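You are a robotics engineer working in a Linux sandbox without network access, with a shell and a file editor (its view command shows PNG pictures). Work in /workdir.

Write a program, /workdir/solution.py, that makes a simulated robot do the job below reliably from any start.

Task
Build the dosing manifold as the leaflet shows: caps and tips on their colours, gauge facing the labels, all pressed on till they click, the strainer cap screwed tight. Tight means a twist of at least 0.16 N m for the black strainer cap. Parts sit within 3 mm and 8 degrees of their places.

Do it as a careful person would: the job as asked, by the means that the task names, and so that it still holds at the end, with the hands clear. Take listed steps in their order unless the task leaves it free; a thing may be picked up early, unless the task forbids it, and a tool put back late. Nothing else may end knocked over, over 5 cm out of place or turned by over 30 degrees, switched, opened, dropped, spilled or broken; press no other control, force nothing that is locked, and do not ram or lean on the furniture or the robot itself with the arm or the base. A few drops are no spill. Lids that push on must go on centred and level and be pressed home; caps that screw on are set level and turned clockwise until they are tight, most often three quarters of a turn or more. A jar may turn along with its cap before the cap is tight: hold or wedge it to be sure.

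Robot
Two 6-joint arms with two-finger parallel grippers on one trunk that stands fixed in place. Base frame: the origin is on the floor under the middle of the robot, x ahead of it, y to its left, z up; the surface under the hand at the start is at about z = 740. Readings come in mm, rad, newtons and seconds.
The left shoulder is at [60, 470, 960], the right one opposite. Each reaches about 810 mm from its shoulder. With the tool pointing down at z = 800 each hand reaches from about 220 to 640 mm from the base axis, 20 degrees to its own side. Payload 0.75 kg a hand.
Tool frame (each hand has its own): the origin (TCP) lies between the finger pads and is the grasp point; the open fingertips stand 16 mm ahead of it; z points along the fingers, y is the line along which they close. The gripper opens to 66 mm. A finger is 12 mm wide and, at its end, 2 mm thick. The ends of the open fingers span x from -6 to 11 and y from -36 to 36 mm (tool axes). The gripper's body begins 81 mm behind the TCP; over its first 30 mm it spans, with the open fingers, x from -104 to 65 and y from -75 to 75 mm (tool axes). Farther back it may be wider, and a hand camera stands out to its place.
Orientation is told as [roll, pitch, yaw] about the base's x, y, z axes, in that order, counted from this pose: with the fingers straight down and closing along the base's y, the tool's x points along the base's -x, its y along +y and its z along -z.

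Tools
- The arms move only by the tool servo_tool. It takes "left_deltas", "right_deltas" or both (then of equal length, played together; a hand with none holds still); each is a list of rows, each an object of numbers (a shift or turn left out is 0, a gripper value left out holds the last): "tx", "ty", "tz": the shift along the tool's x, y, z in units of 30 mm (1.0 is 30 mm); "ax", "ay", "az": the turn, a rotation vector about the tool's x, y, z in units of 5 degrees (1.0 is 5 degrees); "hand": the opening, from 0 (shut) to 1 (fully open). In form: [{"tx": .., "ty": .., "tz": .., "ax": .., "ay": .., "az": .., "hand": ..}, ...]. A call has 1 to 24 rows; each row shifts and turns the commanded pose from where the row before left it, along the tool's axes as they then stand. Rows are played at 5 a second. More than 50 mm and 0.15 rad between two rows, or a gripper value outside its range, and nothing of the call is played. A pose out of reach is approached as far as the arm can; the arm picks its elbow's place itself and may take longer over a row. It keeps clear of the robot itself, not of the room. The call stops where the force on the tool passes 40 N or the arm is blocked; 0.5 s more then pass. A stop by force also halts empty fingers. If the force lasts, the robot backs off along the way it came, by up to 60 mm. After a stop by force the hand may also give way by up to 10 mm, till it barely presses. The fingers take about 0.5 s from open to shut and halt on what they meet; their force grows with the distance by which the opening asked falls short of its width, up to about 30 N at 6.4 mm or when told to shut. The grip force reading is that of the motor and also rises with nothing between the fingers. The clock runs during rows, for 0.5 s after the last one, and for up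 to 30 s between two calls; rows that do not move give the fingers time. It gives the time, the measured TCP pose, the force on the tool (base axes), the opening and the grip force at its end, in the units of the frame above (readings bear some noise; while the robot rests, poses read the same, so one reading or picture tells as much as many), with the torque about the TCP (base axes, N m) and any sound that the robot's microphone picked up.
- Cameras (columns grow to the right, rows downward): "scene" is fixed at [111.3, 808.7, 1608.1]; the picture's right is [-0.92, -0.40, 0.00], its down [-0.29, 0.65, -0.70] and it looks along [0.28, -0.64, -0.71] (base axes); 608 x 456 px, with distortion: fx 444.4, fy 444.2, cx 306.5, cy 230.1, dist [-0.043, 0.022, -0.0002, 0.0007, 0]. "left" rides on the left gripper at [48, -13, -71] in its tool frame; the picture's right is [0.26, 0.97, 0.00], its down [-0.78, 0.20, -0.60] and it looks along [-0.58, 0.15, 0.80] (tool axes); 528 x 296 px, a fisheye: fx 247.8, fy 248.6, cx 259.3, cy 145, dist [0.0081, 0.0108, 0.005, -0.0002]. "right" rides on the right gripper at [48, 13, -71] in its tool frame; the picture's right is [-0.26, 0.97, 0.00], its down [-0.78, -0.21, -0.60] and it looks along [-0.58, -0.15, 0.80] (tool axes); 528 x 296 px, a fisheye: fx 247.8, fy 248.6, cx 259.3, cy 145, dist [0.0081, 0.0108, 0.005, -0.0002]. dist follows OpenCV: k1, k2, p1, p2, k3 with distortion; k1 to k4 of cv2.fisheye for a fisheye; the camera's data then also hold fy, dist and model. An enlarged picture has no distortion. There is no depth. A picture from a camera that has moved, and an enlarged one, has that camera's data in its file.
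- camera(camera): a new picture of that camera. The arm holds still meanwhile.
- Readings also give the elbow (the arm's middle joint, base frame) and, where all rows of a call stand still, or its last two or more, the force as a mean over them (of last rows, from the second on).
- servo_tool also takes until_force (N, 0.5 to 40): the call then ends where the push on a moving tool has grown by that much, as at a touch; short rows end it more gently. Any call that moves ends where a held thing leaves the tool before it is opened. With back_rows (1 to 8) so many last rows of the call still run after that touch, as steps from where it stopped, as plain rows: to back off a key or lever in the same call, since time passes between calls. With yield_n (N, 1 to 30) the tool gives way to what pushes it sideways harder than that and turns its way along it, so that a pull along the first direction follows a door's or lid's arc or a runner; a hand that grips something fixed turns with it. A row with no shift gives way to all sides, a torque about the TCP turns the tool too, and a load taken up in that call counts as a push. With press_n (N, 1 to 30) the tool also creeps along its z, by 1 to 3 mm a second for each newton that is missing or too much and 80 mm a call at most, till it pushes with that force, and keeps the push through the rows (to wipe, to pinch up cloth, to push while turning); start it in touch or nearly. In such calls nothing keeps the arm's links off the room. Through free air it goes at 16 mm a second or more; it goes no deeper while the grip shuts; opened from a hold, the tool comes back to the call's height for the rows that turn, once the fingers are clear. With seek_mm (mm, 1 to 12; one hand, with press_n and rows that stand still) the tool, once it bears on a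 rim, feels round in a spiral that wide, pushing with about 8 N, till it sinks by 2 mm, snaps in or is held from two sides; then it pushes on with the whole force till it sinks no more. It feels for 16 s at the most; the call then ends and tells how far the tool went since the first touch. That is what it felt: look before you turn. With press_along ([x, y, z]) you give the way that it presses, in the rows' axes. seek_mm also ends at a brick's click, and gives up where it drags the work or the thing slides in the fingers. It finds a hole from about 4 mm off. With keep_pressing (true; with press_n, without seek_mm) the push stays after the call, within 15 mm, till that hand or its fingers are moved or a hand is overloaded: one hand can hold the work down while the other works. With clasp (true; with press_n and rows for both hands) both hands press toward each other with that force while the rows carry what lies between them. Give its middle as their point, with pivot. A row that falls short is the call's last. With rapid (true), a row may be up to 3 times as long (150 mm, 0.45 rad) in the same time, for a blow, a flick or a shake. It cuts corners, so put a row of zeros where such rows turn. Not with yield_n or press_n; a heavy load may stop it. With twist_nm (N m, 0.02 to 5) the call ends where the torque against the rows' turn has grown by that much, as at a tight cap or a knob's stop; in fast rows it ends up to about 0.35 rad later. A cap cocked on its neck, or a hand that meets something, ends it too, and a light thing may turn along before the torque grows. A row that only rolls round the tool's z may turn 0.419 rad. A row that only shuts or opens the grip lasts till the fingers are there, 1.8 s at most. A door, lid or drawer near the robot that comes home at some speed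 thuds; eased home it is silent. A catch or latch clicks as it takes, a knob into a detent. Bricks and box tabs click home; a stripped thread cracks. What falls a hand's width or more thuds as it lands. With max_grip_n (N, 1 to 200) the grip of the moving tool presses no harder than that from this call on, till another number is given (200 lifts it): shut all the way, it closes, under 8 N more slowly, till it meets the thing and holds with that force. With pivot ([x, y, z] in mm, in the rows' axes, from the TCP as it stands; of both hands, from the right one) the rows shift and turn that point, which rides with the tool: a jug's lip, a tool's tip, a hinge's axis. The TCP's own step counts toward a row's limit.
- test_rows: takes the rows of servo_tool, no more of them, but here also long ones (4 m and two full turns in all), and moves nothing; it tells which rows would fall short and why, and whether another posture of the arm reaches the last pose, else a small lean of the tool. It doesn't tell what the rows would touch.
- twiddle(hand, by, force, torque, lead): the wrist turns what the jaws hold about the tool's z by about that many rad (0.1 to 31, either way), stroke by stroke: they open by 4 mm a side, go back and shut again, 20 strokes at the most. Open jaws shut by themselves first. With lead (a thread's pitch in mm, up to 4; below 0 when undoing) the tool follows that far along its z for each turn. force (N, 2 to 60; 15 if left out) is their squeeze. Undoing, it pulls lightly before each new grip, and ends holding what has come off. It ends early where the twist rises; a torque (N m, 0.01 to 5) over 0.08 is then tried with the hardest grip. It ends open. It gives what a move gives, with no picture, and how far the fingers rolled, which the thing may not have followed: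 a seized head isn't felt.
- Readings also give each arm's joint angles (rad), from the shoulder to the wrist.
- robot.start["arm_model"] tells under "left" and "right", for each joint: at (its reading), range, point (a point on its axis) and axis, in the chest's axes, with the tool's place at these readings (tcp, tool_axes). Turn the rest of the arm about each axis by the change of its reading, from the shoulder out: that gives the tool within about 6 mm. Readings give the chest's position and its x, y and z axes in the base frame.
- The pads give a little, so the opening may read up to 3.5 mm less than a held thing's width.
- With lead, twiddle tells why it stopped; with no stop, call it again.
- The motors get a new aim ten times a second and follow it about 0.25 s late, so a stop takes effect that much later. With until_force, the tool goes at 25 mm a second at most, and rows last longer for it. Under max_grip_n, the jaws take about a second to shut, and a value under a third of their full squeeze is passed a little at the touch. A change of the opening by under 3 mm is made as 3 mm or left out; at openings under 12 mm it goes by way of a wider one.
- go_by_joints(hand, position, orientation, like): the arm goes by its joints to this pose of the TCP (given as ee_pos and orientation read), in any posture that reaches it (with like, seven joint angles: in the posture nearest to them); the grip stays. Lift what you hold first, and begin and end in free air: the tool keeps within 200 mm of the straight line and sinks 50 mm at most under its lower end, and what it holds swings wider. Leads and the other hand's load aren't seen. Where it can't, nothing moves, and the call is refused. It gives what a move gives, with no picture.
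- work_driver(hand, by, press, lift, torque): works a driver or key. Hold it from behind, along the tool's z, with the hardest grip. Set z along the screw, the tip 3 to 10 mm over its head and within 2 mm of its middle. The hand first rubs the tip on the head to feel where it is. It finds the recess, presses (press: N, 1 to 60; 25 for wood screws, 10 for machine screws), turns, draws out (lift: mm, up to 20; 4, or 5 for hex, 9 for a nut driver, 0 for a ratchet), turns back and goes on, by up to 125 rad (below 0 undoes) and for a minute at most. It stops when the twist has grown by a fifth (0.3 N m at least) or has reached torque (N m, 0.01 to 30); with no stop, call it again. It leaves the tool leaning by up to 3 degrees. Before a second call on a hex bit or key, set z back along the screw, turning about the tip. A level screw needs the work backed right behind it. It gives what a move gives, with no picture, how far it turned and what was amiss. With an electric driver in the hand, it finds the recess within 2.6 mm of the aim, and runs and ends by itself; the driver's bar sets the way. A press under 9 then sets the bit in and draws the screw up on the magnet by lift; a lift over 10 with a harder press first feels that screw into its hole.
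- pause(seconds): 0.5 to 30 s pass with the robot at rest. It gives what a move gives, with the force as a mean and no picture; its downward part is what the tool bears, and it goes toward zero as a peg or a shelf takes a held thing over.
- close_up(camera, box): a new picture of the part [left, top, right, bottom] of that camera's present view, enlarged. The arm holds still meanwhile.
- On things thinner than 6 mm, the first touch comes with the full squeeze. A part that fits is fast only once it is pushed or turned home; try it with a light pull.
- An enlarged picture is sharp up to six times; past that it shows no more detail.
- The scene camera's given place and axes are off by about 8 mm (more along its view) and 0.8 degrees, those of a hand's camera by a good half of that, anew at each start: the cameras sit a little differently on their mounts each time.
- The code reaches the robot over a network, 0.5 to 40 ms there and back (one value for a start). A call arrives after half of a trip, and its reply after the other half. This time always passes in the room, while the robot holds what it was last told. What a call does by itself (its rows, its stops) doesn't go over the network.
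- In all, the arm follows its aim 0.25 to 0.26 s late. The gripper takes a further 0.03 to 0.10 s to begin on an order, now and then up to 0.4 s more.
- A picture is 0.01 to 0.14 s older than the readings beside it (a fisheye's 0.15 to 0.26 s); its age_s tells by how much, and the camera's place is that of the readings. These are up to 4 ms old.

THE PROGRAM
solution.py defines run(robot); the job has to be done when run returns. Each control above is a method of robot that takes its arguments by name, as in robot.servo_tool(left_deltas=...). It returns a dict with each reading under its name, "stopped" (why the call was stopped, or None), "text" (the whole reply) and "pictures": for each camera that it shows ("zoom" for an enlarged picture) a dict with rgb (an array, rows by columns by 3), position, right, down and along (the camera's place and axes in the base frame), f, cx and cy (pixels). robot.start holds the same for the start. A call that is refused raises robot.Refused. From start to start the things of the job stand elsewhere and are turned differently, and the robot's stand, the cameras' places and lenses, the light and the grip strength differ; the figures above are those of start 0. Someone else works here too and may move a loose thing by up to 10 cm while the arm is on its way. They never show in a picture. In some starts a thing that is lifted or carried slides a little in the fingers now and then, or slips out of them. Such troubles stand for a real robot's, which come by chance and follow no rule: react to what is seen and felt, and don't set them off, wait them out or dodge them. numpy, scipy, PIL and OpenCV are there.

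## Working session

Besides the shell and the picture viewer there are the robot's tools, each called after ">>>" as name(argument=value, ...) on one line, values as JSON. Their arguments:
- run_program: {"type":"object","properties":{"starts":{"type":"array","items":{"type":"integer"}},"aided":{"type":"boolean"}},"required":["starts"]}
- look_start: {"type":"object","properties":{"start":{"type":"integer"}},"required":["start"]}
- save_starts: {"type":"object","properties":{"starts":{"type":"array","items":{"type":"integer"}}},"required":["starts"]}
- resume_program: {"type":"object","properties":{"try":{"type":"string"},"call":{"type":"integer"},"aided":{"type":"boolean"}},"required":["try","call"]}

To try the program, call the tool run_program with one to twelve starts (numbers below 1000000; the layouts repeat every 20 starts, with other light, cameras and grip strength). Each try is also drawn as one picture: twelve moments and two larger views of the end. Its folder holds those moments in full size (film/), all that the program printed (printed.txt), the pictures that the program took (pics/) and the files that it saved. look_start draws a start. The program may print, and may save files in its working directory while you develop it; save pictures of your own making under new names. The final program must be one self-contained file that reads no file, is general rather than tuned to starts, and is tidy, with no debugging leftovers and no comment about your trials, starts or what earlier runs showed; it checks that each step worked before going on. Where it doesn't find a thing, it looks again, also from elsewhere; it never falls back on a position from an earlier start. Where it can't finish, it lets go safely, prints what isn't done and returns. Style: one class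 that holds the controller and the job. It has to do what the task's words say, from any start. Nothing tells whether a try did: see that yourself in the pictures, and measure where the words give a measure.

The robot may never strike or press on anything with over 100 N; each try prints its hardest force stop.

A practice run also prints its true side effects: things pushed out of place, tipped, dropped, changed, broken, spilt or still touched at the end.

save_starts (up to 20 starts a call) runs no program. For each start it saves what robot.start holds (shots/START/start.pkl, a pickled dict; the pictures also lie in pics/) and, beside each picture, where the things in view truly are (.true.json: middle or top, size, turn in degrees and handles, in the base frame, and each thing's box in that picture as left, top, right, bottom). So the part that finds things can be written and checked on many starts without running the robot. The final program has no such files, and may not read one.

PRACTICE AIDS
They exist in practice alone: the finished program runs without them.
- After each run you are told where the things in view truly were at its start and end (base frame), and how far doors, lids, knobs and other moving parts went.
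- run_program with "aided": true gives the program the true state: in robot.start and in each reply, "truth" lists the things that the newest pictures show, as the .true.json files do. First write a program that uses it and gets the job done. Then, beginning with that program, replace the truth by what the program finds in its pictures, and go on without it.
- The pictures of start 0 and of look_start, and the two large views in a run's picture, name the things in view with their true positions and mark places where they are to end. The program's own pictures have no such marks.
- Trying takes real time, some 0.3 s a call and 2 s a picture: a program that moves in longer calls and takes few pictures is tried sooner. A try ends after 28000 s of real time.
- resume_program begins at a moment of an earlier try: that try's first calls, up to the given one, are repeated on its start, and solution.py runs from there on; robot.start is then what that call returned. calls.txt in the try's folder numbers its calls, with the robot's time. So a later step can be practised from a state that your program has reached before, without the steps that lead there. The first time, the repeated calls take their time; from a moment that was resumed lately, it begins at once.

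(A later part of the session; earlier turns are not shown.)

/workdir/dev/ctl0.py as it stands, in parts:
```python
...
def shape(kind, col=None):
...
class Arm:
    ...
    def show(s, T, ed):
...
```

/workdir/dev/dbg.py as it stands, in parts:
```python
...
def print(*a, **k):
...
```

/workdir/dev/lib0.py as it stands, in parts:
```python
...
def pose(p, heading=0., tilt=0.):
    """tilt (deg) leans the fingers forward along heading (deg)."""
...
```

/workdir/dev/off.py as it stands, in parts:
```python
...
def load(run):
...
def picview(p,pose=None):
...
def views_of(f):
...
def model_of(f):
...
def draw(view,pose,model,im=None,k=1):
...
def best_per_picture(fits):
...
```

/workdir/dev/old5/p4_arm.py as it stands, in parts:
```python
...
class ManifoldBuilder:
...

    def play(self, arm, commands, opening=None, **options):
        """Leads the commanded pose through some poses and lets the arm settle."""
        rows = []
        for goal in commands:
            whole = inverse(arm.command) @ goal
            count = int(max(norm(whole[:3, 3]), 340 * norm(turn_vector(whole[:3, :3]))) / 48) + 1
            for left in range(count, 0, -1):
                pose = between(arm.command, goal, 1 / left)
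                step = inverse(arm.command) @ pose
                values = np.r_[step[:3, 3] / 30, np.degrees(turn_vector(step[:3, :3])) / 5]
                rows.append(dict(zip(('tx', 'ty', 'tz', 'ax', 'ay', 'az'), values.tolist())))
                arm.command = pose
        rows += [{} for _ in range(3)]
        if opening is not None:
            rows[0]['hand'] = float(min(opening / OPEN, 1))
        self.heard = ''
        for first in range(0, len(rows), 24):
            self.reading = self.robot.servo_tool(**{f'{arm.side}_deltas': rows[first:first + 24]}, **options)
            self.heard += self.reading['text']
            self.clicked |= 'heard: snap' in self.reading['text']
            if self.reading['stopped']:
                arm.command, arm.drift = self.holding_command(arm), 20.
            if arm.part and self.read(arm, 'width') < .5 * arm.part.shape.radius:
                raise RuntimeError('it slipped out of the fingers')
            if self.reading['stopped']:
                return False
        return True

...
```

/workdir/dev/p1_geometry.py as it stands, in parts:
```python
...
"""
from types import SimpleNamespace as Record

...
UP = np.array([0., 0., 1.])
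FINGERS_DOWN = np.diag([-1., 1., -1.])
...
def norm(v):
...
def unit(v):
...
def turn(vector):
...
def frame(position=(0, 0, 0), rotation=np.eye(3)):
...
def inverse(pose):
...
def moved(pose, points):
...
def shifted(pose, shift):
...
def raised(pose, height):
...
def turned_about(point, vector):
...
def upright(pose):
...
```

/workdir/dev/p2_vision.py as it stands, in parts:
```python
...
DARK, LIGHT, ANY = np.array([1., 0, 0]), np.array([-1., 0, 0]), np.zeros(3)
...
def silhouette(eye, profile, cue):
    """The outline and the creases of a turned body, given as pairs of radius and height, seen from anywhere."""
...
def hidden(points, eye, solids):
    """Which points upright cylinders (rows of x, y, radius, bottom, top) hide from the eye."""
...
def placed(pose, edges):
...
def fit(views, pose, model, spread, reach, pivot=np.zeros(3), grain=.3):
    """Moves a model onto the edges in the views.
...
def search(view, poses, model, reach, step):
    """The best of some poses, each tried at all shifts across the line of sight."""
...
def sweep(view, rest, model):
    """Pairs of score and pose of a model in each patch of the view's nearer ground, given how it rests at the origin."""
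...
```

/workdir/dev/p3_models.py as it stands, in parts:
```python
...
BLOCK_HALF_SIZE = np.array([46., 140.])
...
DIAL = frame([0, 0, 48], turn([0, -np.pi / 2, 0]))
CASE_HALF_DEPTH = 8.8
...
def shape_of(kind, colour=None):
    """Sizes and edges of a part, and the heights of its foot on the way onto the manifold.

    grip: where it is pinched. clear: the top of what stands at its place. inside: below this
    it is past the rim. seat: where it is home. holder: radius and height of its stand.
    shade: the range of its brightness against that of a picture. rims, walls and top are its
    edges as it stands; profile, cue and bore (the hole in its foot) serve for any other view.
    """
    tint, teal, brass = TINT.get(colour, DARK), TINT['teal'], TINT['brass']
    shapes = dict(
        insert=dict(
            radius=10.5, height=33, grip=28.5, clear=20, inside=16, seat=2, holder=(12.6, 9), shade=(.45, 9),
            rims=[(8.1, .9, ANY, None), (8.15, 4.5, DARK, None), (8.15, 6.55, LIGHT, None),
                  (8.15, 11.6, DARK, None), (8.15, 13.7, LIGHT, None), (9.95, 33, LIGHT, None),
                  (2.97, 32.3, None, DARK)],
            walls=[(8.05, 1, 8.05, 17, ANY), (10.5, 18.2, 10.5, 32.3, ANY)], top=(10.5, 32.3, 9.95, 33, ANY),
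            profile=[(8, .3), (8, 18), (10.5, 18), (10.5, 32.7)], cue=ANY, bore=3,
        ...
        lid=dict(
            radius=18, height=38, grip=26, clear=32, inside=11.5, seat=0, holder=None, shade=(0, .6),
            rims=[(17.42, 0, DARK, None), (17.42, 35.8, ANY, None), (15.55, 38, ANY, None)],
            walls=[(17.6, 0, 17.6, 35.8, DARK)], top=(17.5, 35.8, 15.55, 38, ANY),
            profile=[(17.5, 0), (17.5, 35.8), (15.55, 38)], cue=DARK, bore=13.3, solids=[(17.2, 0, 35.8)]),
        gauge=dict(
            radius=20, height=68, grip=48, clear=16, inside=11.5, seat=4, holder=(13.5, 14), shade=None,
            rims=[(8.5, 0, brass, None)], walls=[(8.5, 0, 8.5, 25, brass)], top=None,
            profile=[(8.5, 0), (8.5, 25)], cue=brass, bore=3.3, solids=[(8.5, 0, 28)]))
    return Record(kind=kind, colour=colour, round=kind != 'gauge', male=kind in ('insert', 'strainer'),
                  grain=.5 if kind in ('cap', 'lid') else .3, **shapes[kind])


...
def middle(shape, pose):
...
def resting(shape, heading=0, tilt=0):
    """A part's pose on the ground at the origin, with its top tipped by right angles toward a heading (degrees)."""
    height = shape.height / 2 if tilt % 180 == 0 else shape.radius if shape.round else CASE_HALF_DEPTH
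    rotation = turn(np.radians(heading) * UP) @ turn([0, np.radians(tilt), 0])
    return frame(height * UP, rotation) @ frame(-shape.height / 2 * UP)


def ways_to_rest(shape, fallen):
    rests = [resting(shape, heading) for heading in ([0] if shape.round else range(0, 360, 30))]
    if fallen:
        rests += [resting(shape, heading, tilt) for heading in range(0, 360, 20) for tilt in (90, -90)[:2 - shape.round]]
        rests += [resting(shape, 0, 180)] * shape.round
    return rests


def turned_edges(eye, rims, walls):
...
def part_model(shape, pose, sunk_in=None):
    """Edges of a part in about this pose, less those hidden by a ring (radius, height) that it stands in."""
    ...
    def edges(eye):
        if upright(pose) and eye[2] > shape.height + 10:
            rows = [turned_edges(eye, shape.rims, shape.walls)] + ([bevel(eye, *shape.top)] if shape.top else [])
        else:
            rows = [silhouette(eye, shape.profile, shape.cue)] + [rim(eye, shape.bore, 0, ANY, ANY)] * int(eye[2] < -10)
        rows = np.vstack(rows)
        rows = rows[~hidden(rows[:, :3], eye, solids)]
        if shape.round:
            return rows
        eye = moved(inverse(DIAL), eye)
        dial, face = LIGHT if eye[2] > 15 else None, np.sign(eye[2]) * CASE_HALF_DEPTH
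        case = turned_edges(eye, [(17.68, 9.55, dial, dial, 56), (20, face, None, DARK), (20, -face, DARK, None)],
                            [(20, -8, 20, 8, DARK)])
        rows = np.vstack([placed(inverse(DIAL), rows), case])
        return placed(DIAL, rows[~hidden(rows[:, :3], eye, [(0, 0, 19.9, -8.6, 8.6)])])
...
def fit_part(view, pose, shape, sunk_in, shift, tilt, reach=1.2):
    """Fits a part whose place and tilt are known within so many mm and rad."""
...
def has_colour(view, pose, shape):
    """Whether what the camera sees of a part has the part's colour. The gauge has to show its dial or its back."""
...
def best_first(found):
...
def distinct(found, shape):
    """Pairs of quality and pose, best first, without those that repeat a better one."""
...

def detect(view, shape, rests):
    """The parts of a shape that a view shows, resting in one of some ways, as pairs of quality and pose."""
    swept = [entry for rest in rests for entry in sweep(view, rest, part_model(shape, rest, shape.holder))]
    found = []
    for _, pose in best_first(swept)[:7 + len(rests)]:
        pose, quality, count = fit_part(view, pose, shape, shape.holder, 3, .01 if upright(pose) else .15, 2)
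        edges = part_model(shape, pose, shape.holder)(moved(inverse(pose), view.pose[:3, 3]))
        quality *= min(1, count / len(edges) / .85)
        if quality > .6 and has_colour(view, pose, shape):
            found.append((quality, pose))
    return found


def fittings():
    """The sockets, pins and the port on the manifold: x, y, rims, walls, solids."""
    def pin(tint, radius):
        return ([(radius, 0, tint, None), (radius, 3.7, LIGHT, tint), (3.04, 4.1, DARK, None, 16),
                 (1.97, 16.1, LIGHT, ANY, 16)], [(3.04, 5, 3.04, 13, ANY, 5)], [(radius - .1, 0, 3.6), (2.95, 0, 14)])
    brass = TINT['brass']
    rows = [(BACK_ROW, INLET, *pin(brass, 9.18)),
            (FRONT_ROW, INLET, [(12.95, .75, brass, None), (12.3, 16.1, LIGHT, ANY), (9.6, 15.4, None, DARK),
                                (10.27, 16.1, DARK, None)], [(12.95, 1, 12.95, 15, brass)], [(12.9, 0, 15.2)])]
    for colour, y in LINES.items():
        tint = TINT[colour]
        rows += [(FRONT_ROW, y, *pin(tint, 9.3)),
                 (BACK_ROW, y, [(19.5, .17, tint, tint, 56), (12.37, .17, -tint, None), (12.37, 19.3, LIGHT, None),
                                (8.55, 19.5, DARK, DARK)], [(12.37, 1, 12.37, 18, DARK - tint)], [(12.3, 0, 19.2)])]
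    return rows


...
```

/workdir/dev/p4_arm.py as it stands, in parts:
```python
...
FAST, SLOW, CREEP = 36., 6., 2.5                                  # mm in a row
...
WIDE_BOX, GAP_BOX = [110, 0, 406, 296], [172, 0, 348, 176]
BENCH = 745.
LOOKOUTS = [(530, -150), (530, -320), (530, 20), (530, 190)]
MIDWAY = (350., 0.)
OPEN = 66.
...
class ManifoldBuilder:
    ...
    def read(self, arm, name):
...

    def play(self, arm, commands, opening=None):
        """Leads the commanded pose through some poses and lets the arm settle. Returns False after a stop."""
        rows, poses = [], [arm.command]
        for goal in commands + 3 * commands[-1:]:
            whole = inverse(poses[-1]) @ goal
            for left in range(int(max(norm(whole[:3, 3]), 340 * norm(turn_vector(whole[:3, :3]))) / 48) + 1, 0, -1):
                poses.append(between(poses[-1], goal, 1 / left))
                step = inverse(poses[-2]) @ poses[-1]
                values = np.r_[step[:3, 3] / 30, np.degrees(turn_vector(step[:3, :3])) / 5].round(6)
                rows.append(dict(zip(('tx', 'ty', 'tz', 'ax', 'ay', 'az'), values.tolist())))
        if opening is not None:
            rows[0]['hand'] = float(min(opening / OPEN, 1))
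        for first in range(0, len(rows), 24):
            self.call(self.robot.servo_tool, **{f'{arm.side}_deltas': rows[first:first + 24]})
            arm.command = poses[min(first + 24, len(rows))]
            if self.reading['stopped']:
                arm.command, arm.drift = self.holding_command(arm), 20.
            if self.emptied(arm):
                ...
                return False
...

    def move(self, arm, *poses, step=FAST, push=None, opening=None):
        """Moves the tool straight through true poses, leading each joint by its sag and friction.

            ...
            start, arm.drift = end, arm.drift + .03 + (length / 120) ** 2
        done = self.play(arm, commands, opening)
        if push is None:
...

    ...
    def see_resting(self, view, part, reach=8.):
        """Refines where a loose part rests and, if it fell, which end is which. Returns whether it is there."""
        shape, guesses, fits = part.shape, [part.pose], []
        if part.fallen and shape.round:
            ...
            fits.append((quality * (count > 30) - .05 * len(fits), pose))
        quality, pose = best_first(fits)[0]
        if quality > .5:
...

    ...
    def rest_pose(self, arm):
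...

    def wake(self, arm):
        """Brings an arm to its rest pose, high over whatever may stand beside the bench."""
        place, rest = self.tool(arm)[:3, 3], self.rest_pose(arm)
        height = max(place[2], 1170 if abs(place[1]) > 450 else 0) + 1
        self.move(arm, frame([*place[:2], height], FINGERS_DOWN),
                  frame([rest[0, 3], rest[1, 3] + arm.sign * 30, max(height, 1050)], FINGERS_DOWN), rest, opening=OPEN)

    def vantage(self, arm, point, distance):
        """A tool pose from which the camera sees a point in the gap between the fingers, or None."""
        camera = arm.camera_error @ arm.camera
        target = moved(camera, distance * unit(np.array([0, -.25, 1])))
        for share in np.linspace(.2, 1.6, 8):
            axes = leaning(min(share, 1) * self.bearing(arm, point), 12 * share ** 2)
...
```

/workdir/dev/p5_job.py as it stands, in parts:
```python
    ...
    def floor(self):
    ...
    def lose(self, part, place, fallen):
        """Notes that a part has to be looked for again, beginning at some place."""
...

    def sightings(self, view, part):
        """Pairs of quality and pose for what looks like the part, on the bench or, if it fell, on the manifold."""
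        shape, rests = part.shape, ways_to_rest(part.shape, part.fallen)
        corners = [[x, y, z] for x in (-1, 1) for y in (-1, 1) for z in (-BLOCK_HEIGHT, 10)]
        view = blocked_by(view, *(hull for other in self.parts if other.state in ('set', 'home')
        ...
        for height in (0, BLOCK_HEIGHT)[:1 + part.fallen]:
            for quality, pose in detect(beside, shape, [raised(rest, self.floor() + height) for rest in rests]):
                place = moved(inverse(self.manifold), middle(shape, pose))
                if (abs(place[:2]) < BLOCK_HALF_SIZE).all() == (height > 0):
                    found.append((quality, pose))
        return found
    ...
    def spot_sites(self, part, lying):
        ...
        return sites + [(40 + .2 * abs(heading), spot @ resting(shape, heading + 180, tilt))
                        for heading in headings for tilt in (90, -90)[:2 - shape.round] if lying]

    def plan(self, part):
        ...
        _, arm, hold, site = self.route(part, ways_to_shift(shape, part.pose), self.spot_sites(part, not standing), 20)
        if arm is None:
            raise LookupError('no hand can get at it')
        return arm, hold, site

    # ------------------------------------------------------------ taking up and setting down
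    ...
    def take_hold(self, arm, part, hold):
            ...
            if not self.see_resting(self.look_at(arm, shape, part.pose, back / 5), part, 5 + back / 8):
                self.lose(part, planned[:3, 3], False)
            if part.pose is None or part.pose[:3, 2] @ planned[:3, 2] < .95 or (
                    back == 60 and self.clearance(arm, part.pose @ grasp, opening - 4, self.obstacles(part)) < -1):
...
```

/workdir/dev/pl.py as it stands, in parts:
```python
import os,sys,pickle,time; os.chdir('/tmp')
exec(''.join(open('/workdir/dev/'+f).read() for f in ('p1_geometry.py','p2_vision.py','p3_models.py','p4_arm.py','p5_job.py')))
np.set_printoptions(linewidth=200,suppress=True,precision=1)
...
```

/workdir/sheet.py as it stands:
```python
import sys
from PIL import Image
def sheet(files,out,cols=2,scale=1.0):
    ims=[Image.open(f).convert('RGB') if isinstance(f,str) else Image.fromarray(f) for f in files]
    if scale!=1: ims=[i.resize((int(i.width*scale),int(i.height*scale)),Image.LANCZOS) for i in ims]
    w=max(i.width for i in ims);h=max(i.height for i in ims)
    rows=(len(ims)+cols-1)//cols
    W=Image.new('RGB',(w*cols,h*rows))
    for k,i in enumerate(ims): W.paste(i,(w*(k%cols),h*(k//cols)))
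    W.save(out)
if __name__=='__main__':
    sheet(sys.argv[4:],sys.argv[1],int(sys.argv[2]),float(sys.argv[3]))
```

>>> save_starts(starts=[1020,1021,1022,1023,1024,1025,1026,1027,1028,1029,1030,1031,1032,1033,1034,1035,1036,1037,1038,1039])

```text
shots/1020: start.pkl, pics/000_scene.true.json, pics/000_right.true.json, pics/000_left.true.json
shots/1021: start.pkl, pics/000_scene.true.json, pics/000_right.true.json, pics/000_left.true.json
shots/1022: start.pkl, pics/000_scene.true.json, pics/000_right.true.json, pics/000_left.true.json
shots/1023: start.pkl, pics/000_scene.true.json, pics/000_right.true.json, pics/000_left.true.json
shots/1024: start.pkl, pics/000_scene.true.json, pics/000_right.true.json, pics/000_left.true.json
shots/1025: start.pkl, pics/000_scene.true.json, pics/000_right.true.json, pics/000_left.true.json
shots/1026: start.pkl, pics/000_scene.true.json, pics/000_right.true.json, pics/000_left.true.json
shots/1027: start.pkl, pics/000_scene.true.json, pics/000_right.true.json, pics/000_left.true.json
shots/1028: start.pkl, pics/000_scene.true.json, pics/000_right.true.json, pics/000_left.true.json
shots/1029: start.pkl, pics/000_scene.true.json, pics/000_right.true.json, pics/000_left.true.json
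shots/1030: start.pkl, pics/000_scene.true.json, pics/000_right.true.json, pics/000_left.true.json
shots/1031: start.pkl, pics/000_scene.true.json, pics/000_right.true.json, pics/000_left.true.json
shots/1032: start.pkl, pics/000_scene.true.json, pics/000_right.true.json, pics/000_left.true.json
shots/1033: start.pkl, pics/000_scene.true.json, pics/000_right.true.json, pics/000_left.true.json
shots/1034: start.pkl, pics/000_scene.true.json, pics/000_right.true.json, pics/000_left.true.json
shots/1035: start.pkl, pics/000_scene.true.json, pics/000_right.true.json, pics/000_left.true.json
shots/1036: start.pkl, pics/000_scene.true.json, pics/000_right.true.json, pics/000_left.true.json
shots/1037: start.pkl, pics/000_scene.true.json, pics/000_right.true.json, pics/000_left.true.json
shots/1038: start.pkl, pics/000_scene.true.json, pics/000_right.true.json, pics/000_left.true.json
shots/1039: start.pkl, pics/000_scene.true.json, pics/000_right.true.json, pics/000_left.true.json
```

>>> save_starts(starts=[1040,1041,1042,1043,1044,1045,1046,1047,1048,1049,1050,1051,1052,1053,1054,1055,1056,1057,1058,1059])

```text
shots/1040: start.pkl, pics/000_scene.true.json, pics/000_right.true.json, pics/000_left.true.json
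shots/1041: start.pkl, pics/000_scene.true.json, pics/000_right.true.json, pics/000_left.true.json
shots/1042: start.pkl, pics/000_scene.true.json, pics/000_right.true.json, pics/000_left.true.json
shots/1043: start.pkl, pics/000_scene.true.json, pics/000_right.true.json, pics/000_left.true.json
shots/1044: start.pkl, pics/000_scene.true.json, pics/000_right.true.json, pics/000_left.true.json
shots/1045: start.pkl, pics/000_scene.true.json, pics/000_right.true.json, pics/000_left.true.json
shots/1046: start.pkl, pics/000_scene.true.json, pics/000_right.true.json, pics/000_left.true.json
shots/1047: start.pkl, pics/000_scene.true.json, pics/000_right.true.json, pics/000_left.true.json
shots/1048: start.pkl, pics/000_scene.true.json, pics/000_right.true.json, pics/000_left.true.json
shots/1049: start.pkl, pics/000_scene.true.json, pics/000_right.true.json, pics/000_left.true.json
shots/1050: start.pkl, pics/000_scene.true.json, pics/000_right.true.json, pics/000_left.true.json
shots/1051: start.pkl, pics/000_scene.true.json, pics/000_right.true.json, pics/000_left.true.json
shots/1052: start.pkl, pics/000_scene.true.json, pics/000_right.true.json, pics/000_left.true.json
shots/1053: start.pkl, pics/000_scene.true.json, pics/000_right.true.json, pics/000_left.true.json
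shots/1054: start.pkl, pics/000_scene.true.json, pics/000_right.true.json, pics/000_left.true.json
shots/1055: start.pkl, pics/000_scene.true.json, pics/000_right.true.json, pics/000_left.true.json
shots/1056: start.pkl, pics/000_scene.true.json, pics/000_right.true.json, pics/000_left.true.json
shots/1057: start.pkl, pics/000_scene.true.json, pics/000_right.true.json, pics/000_left.true.json
shots/1058: start.pkl, pics/000_scene.true.json, pics/000_right.true.json, pics/000_left.true.json
shots/1059: start.pkl, pics/000_scene.true.json, pics/000_right.true.json, pics/000_left.true.json
```

>>> save_starts(starts=[1060,1061,1062,1063,1064,1065,1066,1067,1068,1069,1070,1071,1072,1073,1074,1075,1076,1077,1078,1079])

```text
shots/1060: start.pkl, pics/000_scene.true.json, pics/000_right.true.json, pics/000_left.true.json
shots/1061: start.pkl, pics/000_scene.true.json, pics/000_right.true.json, pics/000_left.true.json
shots/1062: start.pkl, pics/000_scene.true.json, pics/000_right.true.json, pics/000_left.true.json
shots/1063: start.pkl, pics/000_scene.true.json, pics/000_right.true.json, pics/000_left.true.json
shots/1064: start.pkl, pics/000_scene.true.json, pics/000_right.true.json, pics/000_left.true.json
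shots/1065: start.pkl, pics/000_scene.true.json, pics/000_right.true.json, pics/000_left.true.json
shots/1066: start.pkl, pics/000_scene.true.json, pics/000_right.true.json, pics/000_left.true.json
shots/1067: start.pkl, pics/000_scene.true.json, pics/000_right.true.json, pics/000_left.true.json
shots/1068: start.pkl, pics/000_scene.true.json, pics/000_right.true.json, pics/000_left.true.json
shots/1069: start.pkl, pics/000_scene.true.json, pics/000_right.true.json, pics/000_left.true.json
shots/1070: start.pkl, pics/000_scene.true.json, pics/000_right.true.json, pics/000_left.true.json
shots/1071: start.pkl, pics/000_scene.true.json, pics/000_right.true.json, pics/000_left.true.json
shots/1072: start.pkl, pics/000_scene.true.json, pics/000_right.true.json, pics/000_left.true.json
shots/1073: start.pkl, pics/000_scene.true.json, pics/000_right.true.json, pics/000_left.true.json
shots/1074: start.pkl, pics/000_scene.true.json, pics/000_right.true.json, pics/000_left.true.json
shots/1075: start.pkl, pics/000_scene.true.json, pics/000_right.true.json, pics/000_left.true.json
shots/1076: start.pkl, pics/000_scene.true.json, pics/000_right.true.json, pics/000_left.true.json
shots/1077: start.pkl, pics/000_scene.true.json, pics/000_right.true.json, pics/000_left.true.json
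shots/1078: start.pkl, pics/000_scene.true.json, pics/000_right.true.json, pics/000_left.true.json
shots/1079: start.pkl, pics/000_scene.true.json, pics/000_right.true.json, pics/000_left.true.json
```

```bash
cd /workdir; python - <<'EOF'
import pickle,glob,numpy as np,os
R=[];n=0
for d in sorted(glob.glob('shots/*/start.pkl'),key=lambda s:int(s.split('/')[1])):
    s=pickle.load(open(d,'rb')); R.append(s['right_ee_pos']+s['right_orientation']); n+=1
    p=np.array(s['left_ee_pos']); o=np.array(s['left_orientation']); f=np.array(s['left_contact_force'])
    if abs(o).max()>.025 or abs(f).max()>2.5 or (p[1]>200 and (np.linalg.norm(p[:2]-[365,663])>6 or p[2]<1045)): print(d.split('/')[1],p,o,f,s['left_ft_torque'],s['left_width'])
print(n,np.min(R,0),np.max(R,0))
EOF
```

```text
18 [ 370.   609.5 1099. ] [-0.037 -0.013  0.029] [-5.  -6.2  3.5] [0.28, 0.05, 0.11] 65.4
51 [ 433.8  590.5 1014.5] [-0.093  0.066 -0.481] [ 1.  -0.8 -1. ] [0.14, -0.18, -0.03] 66.0
1007 [ 369.9  616.3 1103.5] [ 0.028 -0.112 -0.063] [-2.5 -3.7  3.7] [0.15, 0.12, 0.08] 65.7
1010 [ 369.   611.8 1098.6] [-0.035 -0.009  0.023] [-5.  -5.3  3.3] [0.25, 0.05, 0.1] 65.7
1011 [ 390.   618.6 1121.6] [-0.007 -0.063 -0.187] [-0.8 -1.7  1.5] [0.01, 0.0, 0.02] 66.0
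1018 [ 373.7  603.7 1076.8] [-0.026 -0.035 -0.098] [-4.9 -4.9  3. ] [0.21, 0.1, 0.08] 65.5
1037 [ 371.3  613.1 1099.3] [-0.008 -0.05   0.005] [-4.6 -5.2  4.1] [0.34, 0.08, 0.16] 65.6
1040 [ 366.9  664.1 1063.6] [-0.012  0.026  0.002] [-0.5  0.8 -0.4] [-0.05, 0.0, -0.01] 66.0
1046 [ 370.3  607.3 1098.4] [-0.042 -0.009  0.01 ] [-3.7 -3.6  2.5] [0.22, 0.08, 0.07] 65.5
1057 [ 454.3  621.1 1121.7] [ 0.225 -0.276 -0.424] [-1.6 -0.8 -2.1] [0.07, -0.22, -0.07] 66.0
1079 [ 374.7  655.3 1135.4] [ 0.131 -0.18  -0.112] [-0.1 -1.   3.8] [0.03, -0.06, 0.01] 65.8
101 [ 2.924e+02 -3.602e+02  9.969e+02 -1.200e-02  7.000e-03 -2.000e-03] [ 4.7850e+02 -1.6620e+02  1.1047e+03  0.0000e+00  1.4000e-02  7.0000e-03]
```

```bash
cd /workdir; grep -A22 "INJ mid gauge" runs/028_start49/log.txt | grep -v "    move" | cut -c1-200; echo; grep -A60 "finish strainer" runs/028_start50/log.txt | grep -v "    move\|fit_manifold" | cut -c1-200 | head -24; cat > dev/show.py <<'EOF'
exec(open('/workdir/dev/off.py').read())
import os
# usage: show.py cols scale run:pic[:caller] ...
names=[]; cache={}
for i,a in enumerate(sys.argv[3:]):
    run,n,*c=a.split(':'); n=int(n)
    if run not in cache: cache[run]=load(run)
    pics,fits=cache[run]
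    fs=[f for f in fits if f.views[-1][0]==n and f.what[0]=='part' and (not c or f.caller==c[0])]
    if fs and c:
        f=max(fs,key=lambda f:f.q); im=draw(views_of(f)[-1],f.pose,model_of(f)); print(a,f.what[1],'%.2f'%f.q,f.n,f.pose[:3,3],f.pose[:3,2])
    else: im=picview(pics[n]).lens['rgb']
    names.append('/tmp/g%d.png'%i); cv2.imwrite(names[-1],im[...,::-1])
os.system('python /workdir/sheet.py /tmp/s.png %s %s '%tuple(sys.argv[1:3])+' '.join(names))
EOF
grep -A14 "INJ lift insert for the yellow" runs/028_start50/log.txt | grep -v "    move" | cut -c1-200
```

```text
INJ mid gauge [437.5 -61.0 860.4]
Setback with the gauge: injected.
  CHECKPOINT 993 gauge
  LOCATE gauge True [433.8 -53.6 860.2]
      fit fit_manifold  [257, 258] q 0.90 602 d [-1.3 -1.2 -1.4]
  LOCATED [393.3 -59.9 760.5] [-1.0 -0.1 -0.2] 0.72 258
  CHECKPOINT 996 gauge
== gauge right lean -54 [393.3 -59.9 760.5] [356.4  -3.5 750.0] t 1591 axis [-1.0 -0.1 -0.2] -> [0.0 0.0 1.0] cpu 1
      fit see_resting gauge [260] q 0.60 106 d [-0.1  0.6 -0.0]
      fit see_resting gauge [261] q 0.44 100 d [ 0.7 -0.2  0.2]
  CHECKPOINT 1003 gauge
  LOCATE gauge True [423.8 -51.2 765.3]
      fit fit_manifold  [262, 263] q 0.90 651 d [-0.1 -0.3 -0.1]
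  LOCATED [393.6 -59.9 759.4] [-1.0 -0.1 -0.2] 0.80 263
  CHECKPOINT 1006 gauge
== gauge right lean -54 [393.6 -59.9 759.4] [356.4  -3.5 750.0] t 1628 axis [-1.0 -0.1 -0.2] -> [0.0 0.0 1.0] cpu 1

== finish strainer lean 0
 FINAL strainer 0.19 [-0.4  0.2 -2.6] [-0.6 -0.9 -0.0] 222
  CHECKPOINT 607 strainer
  LOCATE strainer True [463.7  50.6 790.2]
  LOCATED [472.8  45.9 799.3] [ 0.1 -1.0 -0.2] 0.63 228
  CHECKPOINT 617 strainer
== strainer left lean 108 [472.8  45.9 799.3] [367.4   4.0 759.1] t 1169 axis [ 0.1 -1.0 -0.2] -> [-0.9 -0.5  0.0] cpu 0
      fit see_resting strainer [230] q 0.38 103 d [-0.2  0.6  2.5]
      fit see_resting strainer [230] q 0.47 79 d [-0.1  1.5  2.4]
  CHECKPOINT 623 strainer
  LOCATE strainer True [467.1  65.1 802.1]
  LOCATED [ 726.7 -204.6  758.3] [ 0.4 -0.9  0.0] 0.66 244
  CHECKPOINT 648 strainer
Leaving the strainer: no hand can get at it.
  CHECKPOINT 648 gauge
== gauge right lean 37 [ 626.2 -183.1  783.0] [513.0  47.0 790.0] t 1316 cpu 0
      fit see_resting gauge [246] q 0.96 122 d [ 0.6 -0.5 -0.1]
      fit see_resting gauge [247] q 0.91 123 d [-0.4 -0.2  0.3]
      fit see_resting gauge [248] q 0.86 120 d [-0.2 -0.3 -0.1]
      fit see_held gauge [249] q 0.73 127 d [ 0.4 -0.4 -0.8]
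      fit see_held gauge [249] q 0.73 127 d [ 0.4 -0.4 -0.8]
      fit see_held gauge [249] q 0.72 125 d [ 0.3 -0.1  0.7]
      fit see_held gauge [249] q 0.61 130 d [-0.9 -0.1  0.9]
      fit see_held gauge [249] q 0.33 120 d [-0.2 -0.4  0.0]
INJ lift insert for the yellow socket [617.4 137.6 772.3]
Setback with the insert for the yellow socket: injected.
  CHECKPOINT 86 insert for the yellow socket
  LOCATE insert for the yellow socket True [614.3 139.3 776.4]
      fit fit_manifold  [33, 34] q 0.86 215 d [-1.4 -1.2  0.2]
  LOCATED [ 615.4 -269.8  765.5] [-0.0 -0.0  1.0] 0.78 34
  CHECKPOINT 89 insert for the yellow socket
== insert for the yellow socket right lean 15 [ 615.4 -269.8  765.5] [513.0 -65.0 790.0] t 163 cpu 0
      fit see_resting insert [36] q 0.97 103 d [ 0.9  0.3 -0.8]
      fit see_resting insert [36] q 0.42 187 d [-3.7 -0.3  8.1]
```

```bash
cd /workdir; python dev/show.py 4 0.62 028_start49:258:detect 028_start49:260:see_resting 028_start49:261:see_resting 028_start49:259 028_start50:34 028_start50:228:detect 028_start50:230:see_resting 028_start50:244:detect
```

```text
028_start49:258:detect gauge 0.93 14 [519.96  89.73 749.49] [-0. -0.  1.]
028_start49:260:see_resting gauge 0.60 106 [427.41 -54.47 765.64] [-0.96 -0.07 -0.27]
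028_start49:261:see_resting gauge 0.44 100 [427.47 -54.42 767.76] [-0.95 -0.07 -0.31]
028_start50:228:detect insert 1.00 20 [645.51 105.7  758.3 ] [-0.37  0.93  0.02]
028_start50:230:see_resting strainer 0.47 79 [469.83  27.46 805.08] [-0.13  0.97  0.21]
028_start50:244:detect insert 0.99 42 [ 639.1  -213.93  800.32] [-0.32  0.95  0.  ]
```

View /tmp/s.png

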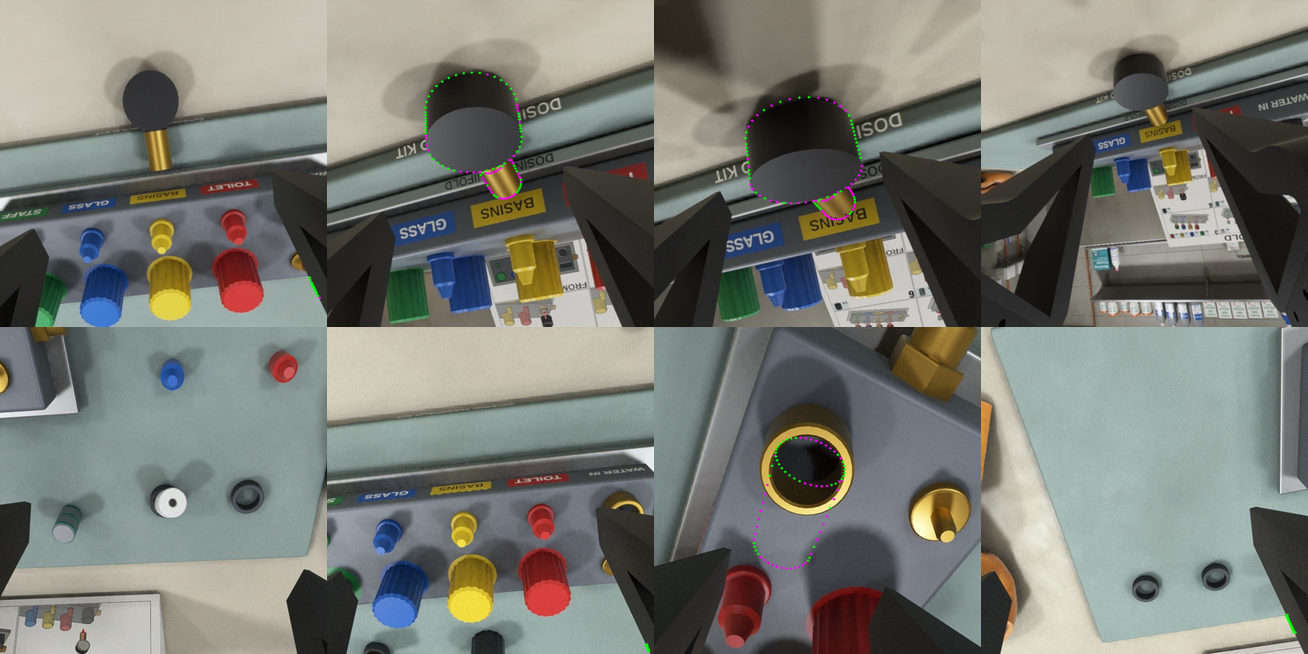

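```bash
cd /workdir; cat > dev/h1.py <<'EOF'
exec(open('/workdir/dev/off.py').read())
pics,fits=load('028_start49')
fs=best_per_picture([f for f in fits if f.caller=='see_resting' and f.what[1]=='gauge' and not upright(f.pose)])[:6]
sh=shape_of('gauge')
def model(back,r):
    def edges(eye):
        rows=silhouette(eye,sh.profile,ANY); rows=rows[~hidden(rows[:,:3],eye,[(0,0,8.5,0,28)])]
        eye=moved(inverse(DIAL),eye)
        case=silhouette(eye,[(r,-back),(r,8.8)],DARK)
        rows=np.vstack([placed(inverse(DIAL),rows),case])
        return placed(DIAL,rows[~hidden(rows[:,:3],eye,[(0,0,r-.1,-back+.2,8.6)])])
    return edges
for back in (8,8.8,9.5,10.2,11):
  for r in (20,):
    out=[]
    for f in fs:
        v=views_of(f); p=f.pose
        for reach in (2.5,1.2): p,q,n=fit(v,p,model(back,r),[5,5,5,.15,.15,.15],reach,48*UP)
        out.append('%.2f'%q)
    print(back,r,out,moved(p,48*UP),p[:3,2],p[:3,0])
print([round(f.q,2) for f in fs])
EOF
python dev/h1.py
```

```text
8 20 ['0.71', '0.61', '0.66', '0.67', '0.62', '0.68'] [380.85 -57.82 753.95] [-0.97 -0.07 -0.25] [-0.25 -0.02  0.97]
8.8 20 ['0.73', '0.63', '0.71', '0.71', '0.68', '0.74'] [381.87 -57.97 753.05] [-0.96 -0.07 -0.27] [-0.27 -0.01  0.96]
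9.5 20 ['0.62', '0.54', '0.59', '0.56', '0.59', '0.60'] [382.31 -58.05 752.52] [-0.96 -0.07 -0.28] [-0.28 -0.01  0.96]
10.2 20 ['0.51', '0.57', '0.57', '0.57', '0.61', '0.54'] [382.17 -57.97 752.15] [-0.96 -0.07 -0.29] [-0.29 -0.01  0.96]
11 20 ['0.57', '0.62', '0.57', '0.56', '0.58', '0.57'] [382.37 -57.99 751.72] [-0.95 -0.07 -0.3 ] [-0.3  -0.01  0.95]
[np.float64(0.6), np.float64(0.44), np.float64(0.59), np.float64(0.58), np.float64(0.49), np.float64(0.58)]
```

```bash
cd /workdir/dev; python - <<'EOF'
def sub(s,old,new):
    assert s.count(old)==1,(s.count(old),old); return s.replace(old,new)
s=open('p3_models.py').read()
s=sub(s,"profile=[(8.5, 0), (8.5, 25)], cue=brass,","profile=[(8.5, 0), (8.5, 25)], cue=ANY,")
s=sub(s,'''    """A part's pose on the ground at the origin, with its top tipped by right angles toward a heading (degrees)."""
    height = shape.height / 2 if tilt % 180 == 0 else shape.radius if shape.round else CASE_HALF_DEPTH
    rotation = turn(np.radians(heading) * UP) @ turn([0, np.radians(tilt), 0])
    return frame(height * UP, rotation) @ frame(-shape.height / 2 * UP)
''','''    """A part's pose on the ground at the origin, with its top tipped toward a heading (degrees)."""
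    rotation = turn(np.radians(heading) * UP) @ turn([0, np.radians(tilt), 0])
    height = abs(rotation[2]) @ [shape.radius if shape.round else CASE_HALF_DEPTH, 0, shape.height / 2]
    return frame(height * UP, rotation) @ frame(-shape.height / 2 * UP)
''')
s=sub(s,'''    rests = [resting(shape, heading) for heading in ([0] if shape.round else range(0, 360, 30))]
    if fallen:
        rests += [resting(shape, heading, tilt) for heading in range(0, 360, 20) for tilt in (90, -90)[:2 - shape.round]]
        rests += [resting(shape, 0, 180)] * shape.round
    return rests
''','''    """A part stands upright. After a fall it may also lie, stand on its head or lean in its stand."""
    rests = [resting(shape, heading) for heading in ([0] if shape.round else range(0, 360, 30))]
    if fallen:
        rests += [resting(shape, heading, tilt) for heading in range(0, 360, 20) for tilt in shape.lies]
        rests += [resting(shape, 0, 180)] * shape.round
        rests += [resting(shape, heading, 20) for heading in range(0, 360, 60) if shape.holder]
    return rests
''')
s=sub(s,"grain=.5 if kind in ('cap', 'lid') else .3, **shapes[kind])","grain=.5 if kind in ('cap', 'lid') else .3, lies=(90, -90) if kind == 'gauge' else (90,),\n                  misses=[], **shapes[kind])")
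s=sub(s,'''        case = turned_edges(eye, [(17.68, 9.55, dial, dial, 56), (20, face, None, DARK), (20, -face, DARK, None)],
                            [(20, -8, 20, 8, DARK)])
''','''        case = turned_edges(eye, [(17.68, 9.55, dial, dial, 56), (20, face, ANY if face < 0 else None, DARK),
                                  (20, -face, DARK, None)], [(20, -8, 20, 8, DARK)])
''')
old=s[s.index('def detect('):s.index('def fittings')]
new='''def detect(view, shape, ground, fallen):
    """The parts of a shape that a view shows resting at some height, as pairs of quality and pose."""
    rests = [raised(rest, ground) for rest in ways_to_rest(shape, fallen)]
    swept = [entry for rest in rests for entry in sweep(view, rest, part_model(shape, rest, shape.holder))]
    found = []
    for _, pose in best_first(swept)[:7 + len(rests)]:
        pose, quality, count = fit_part(view, pose, shape, shape.holder, 3, .15 if fallen else .01, 2)
        edges = part_model(shape, pose, shape.holder)(moved(inverse(pose), view.pose[:3, 3]))
        quality *= min(1, count / len(edges) / .85)
        quality -= .1 * sum(norm(middle(shape, pose) - place) < 25 for place in shape.misses)
        if quality > .6 and has_colour(view, pose, shape):
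            found.append((quality, pose))
    return found


'''
s=s.replace(old,new)
s=sub(s,'''    edges as it stands; profile, cue and bore (the hole in its foot) serve for any other view.
''','''    edges as it stands; profile, cue and bore (the hole in its foot) serve for any other view.
    misses: places where it seemed to be but could not be taken, which count against a sighting.
''')
open('p3_models.py','w').write(s)

s=open('p4_arm.py').read()
old=s[s.index("        shape, guesses, fits = part.shape, [part.pose], []"):s.index("        quality, pose = best_first(fits)[0]")]
new='''        shape, pose, fits = part.shape, part.pose, []
        guesses = [(turned_about(moved(pose, shape.grip * UP), np.cross(pose[:3, 2], UP)) @ pose, .01)] * int(upright(pose))
        if part.fallen:
            guesses += [(pose, .15)] + [(pose @ turned_about(shape.height / 2 * UP, [0, np.pi, 0]), .15)] * shape.round
        for pose, tilt in guesses:
            sight = unit(pose[:3, 3] - view.pose[:3, 3])
            pose = search(view, [shifted(pose, depth * sight) for depth in (-reach / 2, 0, reach / 2)],
                          part_model(shape, pose, shape.holder), reach, .8)
            pose, quality, count = fit_part(view, pose, shape, shape.holder, 5, tilt, 1.2 + 6 * tilt)
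            fits.append((quality * (count > 30) - .04 * len(fits), pose))
'''
s=s.replace(old,new)
s=sub(s,"    def play(self, arm, commands, opening=None):","    def play(self, arm, commands, opening=None, **options):")
s=sub(s,"rows[first:first + 24]})","rows[first:first + 24]}, **options)")
s=sub(s,"    def move(self, arm, *poses, step=FAST, push=None, opening=None):","    def move(self, arm, *poses, step=FAST, push=None, **options):")
s=sub(s,"done = self.play(arm, commands, opening)","done = self.play(arm, commands, **options)")
old=s[s.index("    def wake(self, arm):"):s.index("    def vantage(")]
new='''    def wake(self, arm):
        """Brings an arm to its rest pose. From beside the bench it feels its way up and in, past what stands there."""
        rest = self.rest_pose(arm)
        for axis, goal in 4 * [(2, 1170), (1, arm.sign * 420)]:
            tool = self.tool(arm)
            if abs(tool[1, 3]) > 450:
                tool[axis, 3] = goal
                with suppress(RuntimeError):
                    self.move(arm, tool, step=SLOW, until_force=TOUCH)
        self.move(arm, frame([*rest[:2, 3], max(self.tool(arm)[2, 3], 1050)], FINGERS_DOWN), rest, opening=OPEN)

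'''
s=s.replace(old,new)
s=sub(s,"BENCH = 745.\n","TOUCH = 14.                                                       # N\nBENCH, BENCH_EDGE = 745., 180.\n")
open('p4_arm.py','w').write(s)

s=open('p1_geometry.py').read()
s=sub(s,"from types import","from contextlib import suppress\nfrom types import")
open('p1_geometry.py','w').write(s)

s=open('p5_job.py').read()
s=sub(s,"        shape, rests = part.shape, ways_to_rest(part.shape, part.fallen)\n","")
s=sub(s,'''            for quality, pose in detect(beside, shape, [raised(rest, self.floor() + height) for rest in rests]):
                place = moved(inverse(self.manifold), middle(shape, pose))
                if (abs(place[:2]) < BLOCK_HALF_SIZE).all() == (height > 0):
''','''            for quality, pose in detect(beside, part.shape, self.floor() + height, part.fallen):
                place = moved(inverse(self.manifold), middle(part.shape, pose))
                if (abs(place[:2]) < BLOCK_HALF_SIZE).all() == (height > 0) and pose[0, 3] > BENCH_EDGE:
''')
s=sub(s,'''    def sightings(self''','''    def doubt(self, part):
        """Notes that a part could not be taken where it seemed to be."""
        place = middle(part.shape, part.pose)
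        part.shape.misses.append(place)
        self.lose(part, place, False)

    def sightings(self''')
s=sub(s,"                self.lose(part, planned[:3, 3], False)\n","                self.doubt(part)\n")
s=sub(s,'''        if arm is None:
            raise LookupError('no hand can get at it')
        return arm, hold, site''','''        if arm is None:
            self.doubt(part)
            raise RuntimeError('no hand can get at it')
        return arm, hold, site''')
s=sub(s,"for tilt in (90, -90)[:2 - shape.round] if lying]","for tilt in shape.lies if lying]")
open('p5_job.py','w').write(s)
EOF
cat > h2.py <<'EOF'
exec(open('/workdir/dev/off.py').read())
for run,n,kind,g in (('028_start50',34,'insert',750),('028_start49',258,'gauge',750),('028_start49',263,'gauge',750),('028_start50',228,'strainer',790),('028_start50',244,'strainer',750)):
    pics,fits=load(run)
    f=[f for f in fits if f.caller=='detect' and f.views[0][0]==n and f.what[1]==kind][0]
    M=[f for f in fits if f.what[0]=='manifold' and f.caller=='fit_manifold' and f.q>.7][-1].start
    t=time.time(); sh=shape_of(kind)
    for q,p in distinct(detect(views_of(f)[0],sh,M[2,3]-790+g,True),sh): print(run,n,'%.2f'%q,middle(sh,frame([490,-65,790])@inverse(M)@p),p[:3,2],'%.1f s'%(time.time()-t))
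pics,fits=load('028_start49')
for f in best_per_picture([f for f in fits if f.caller=='see_resting' and f.what[1]=='gauge' and not upright(f.pose)])[:6]:
    print('%.2f'%fit_part(views_of(f)[0],f.start,shape_of('gauge'),None,5,.15,2.1)[1],end=' ')
EOF
python h2.py; python pl.py | tail -3
```

```text
028_start50 34 0.95 [607.9  151.13 769.7 ] [-0.33 -0.25  0.91] 6.1 s
028_start49 258 0.78 [393.57 -59.65 759.75] [-0.98 -0.07 -0.19] 10.4 s
028_start49 263 0.79 [393.49 -59.86 759.8 ] [-0.98 -0.08 -0.2 ] 10.1 s
028_start50 244 0.73 [ 444.19 -196.67  757.25] [-0.05  0.97  0.24] 3.3 s
028_start50 244 0.63 [ 726.66 -204.63  758.28] [ 0.36 -0.93  0.04] 3.3 s
0.72 0.62 0.71 0.73 0.69 0.72 strainer ['l36'] 0.0
strainer cap ['r33', 'l6'] 0.2
gauge ['r28'] 0.3
```

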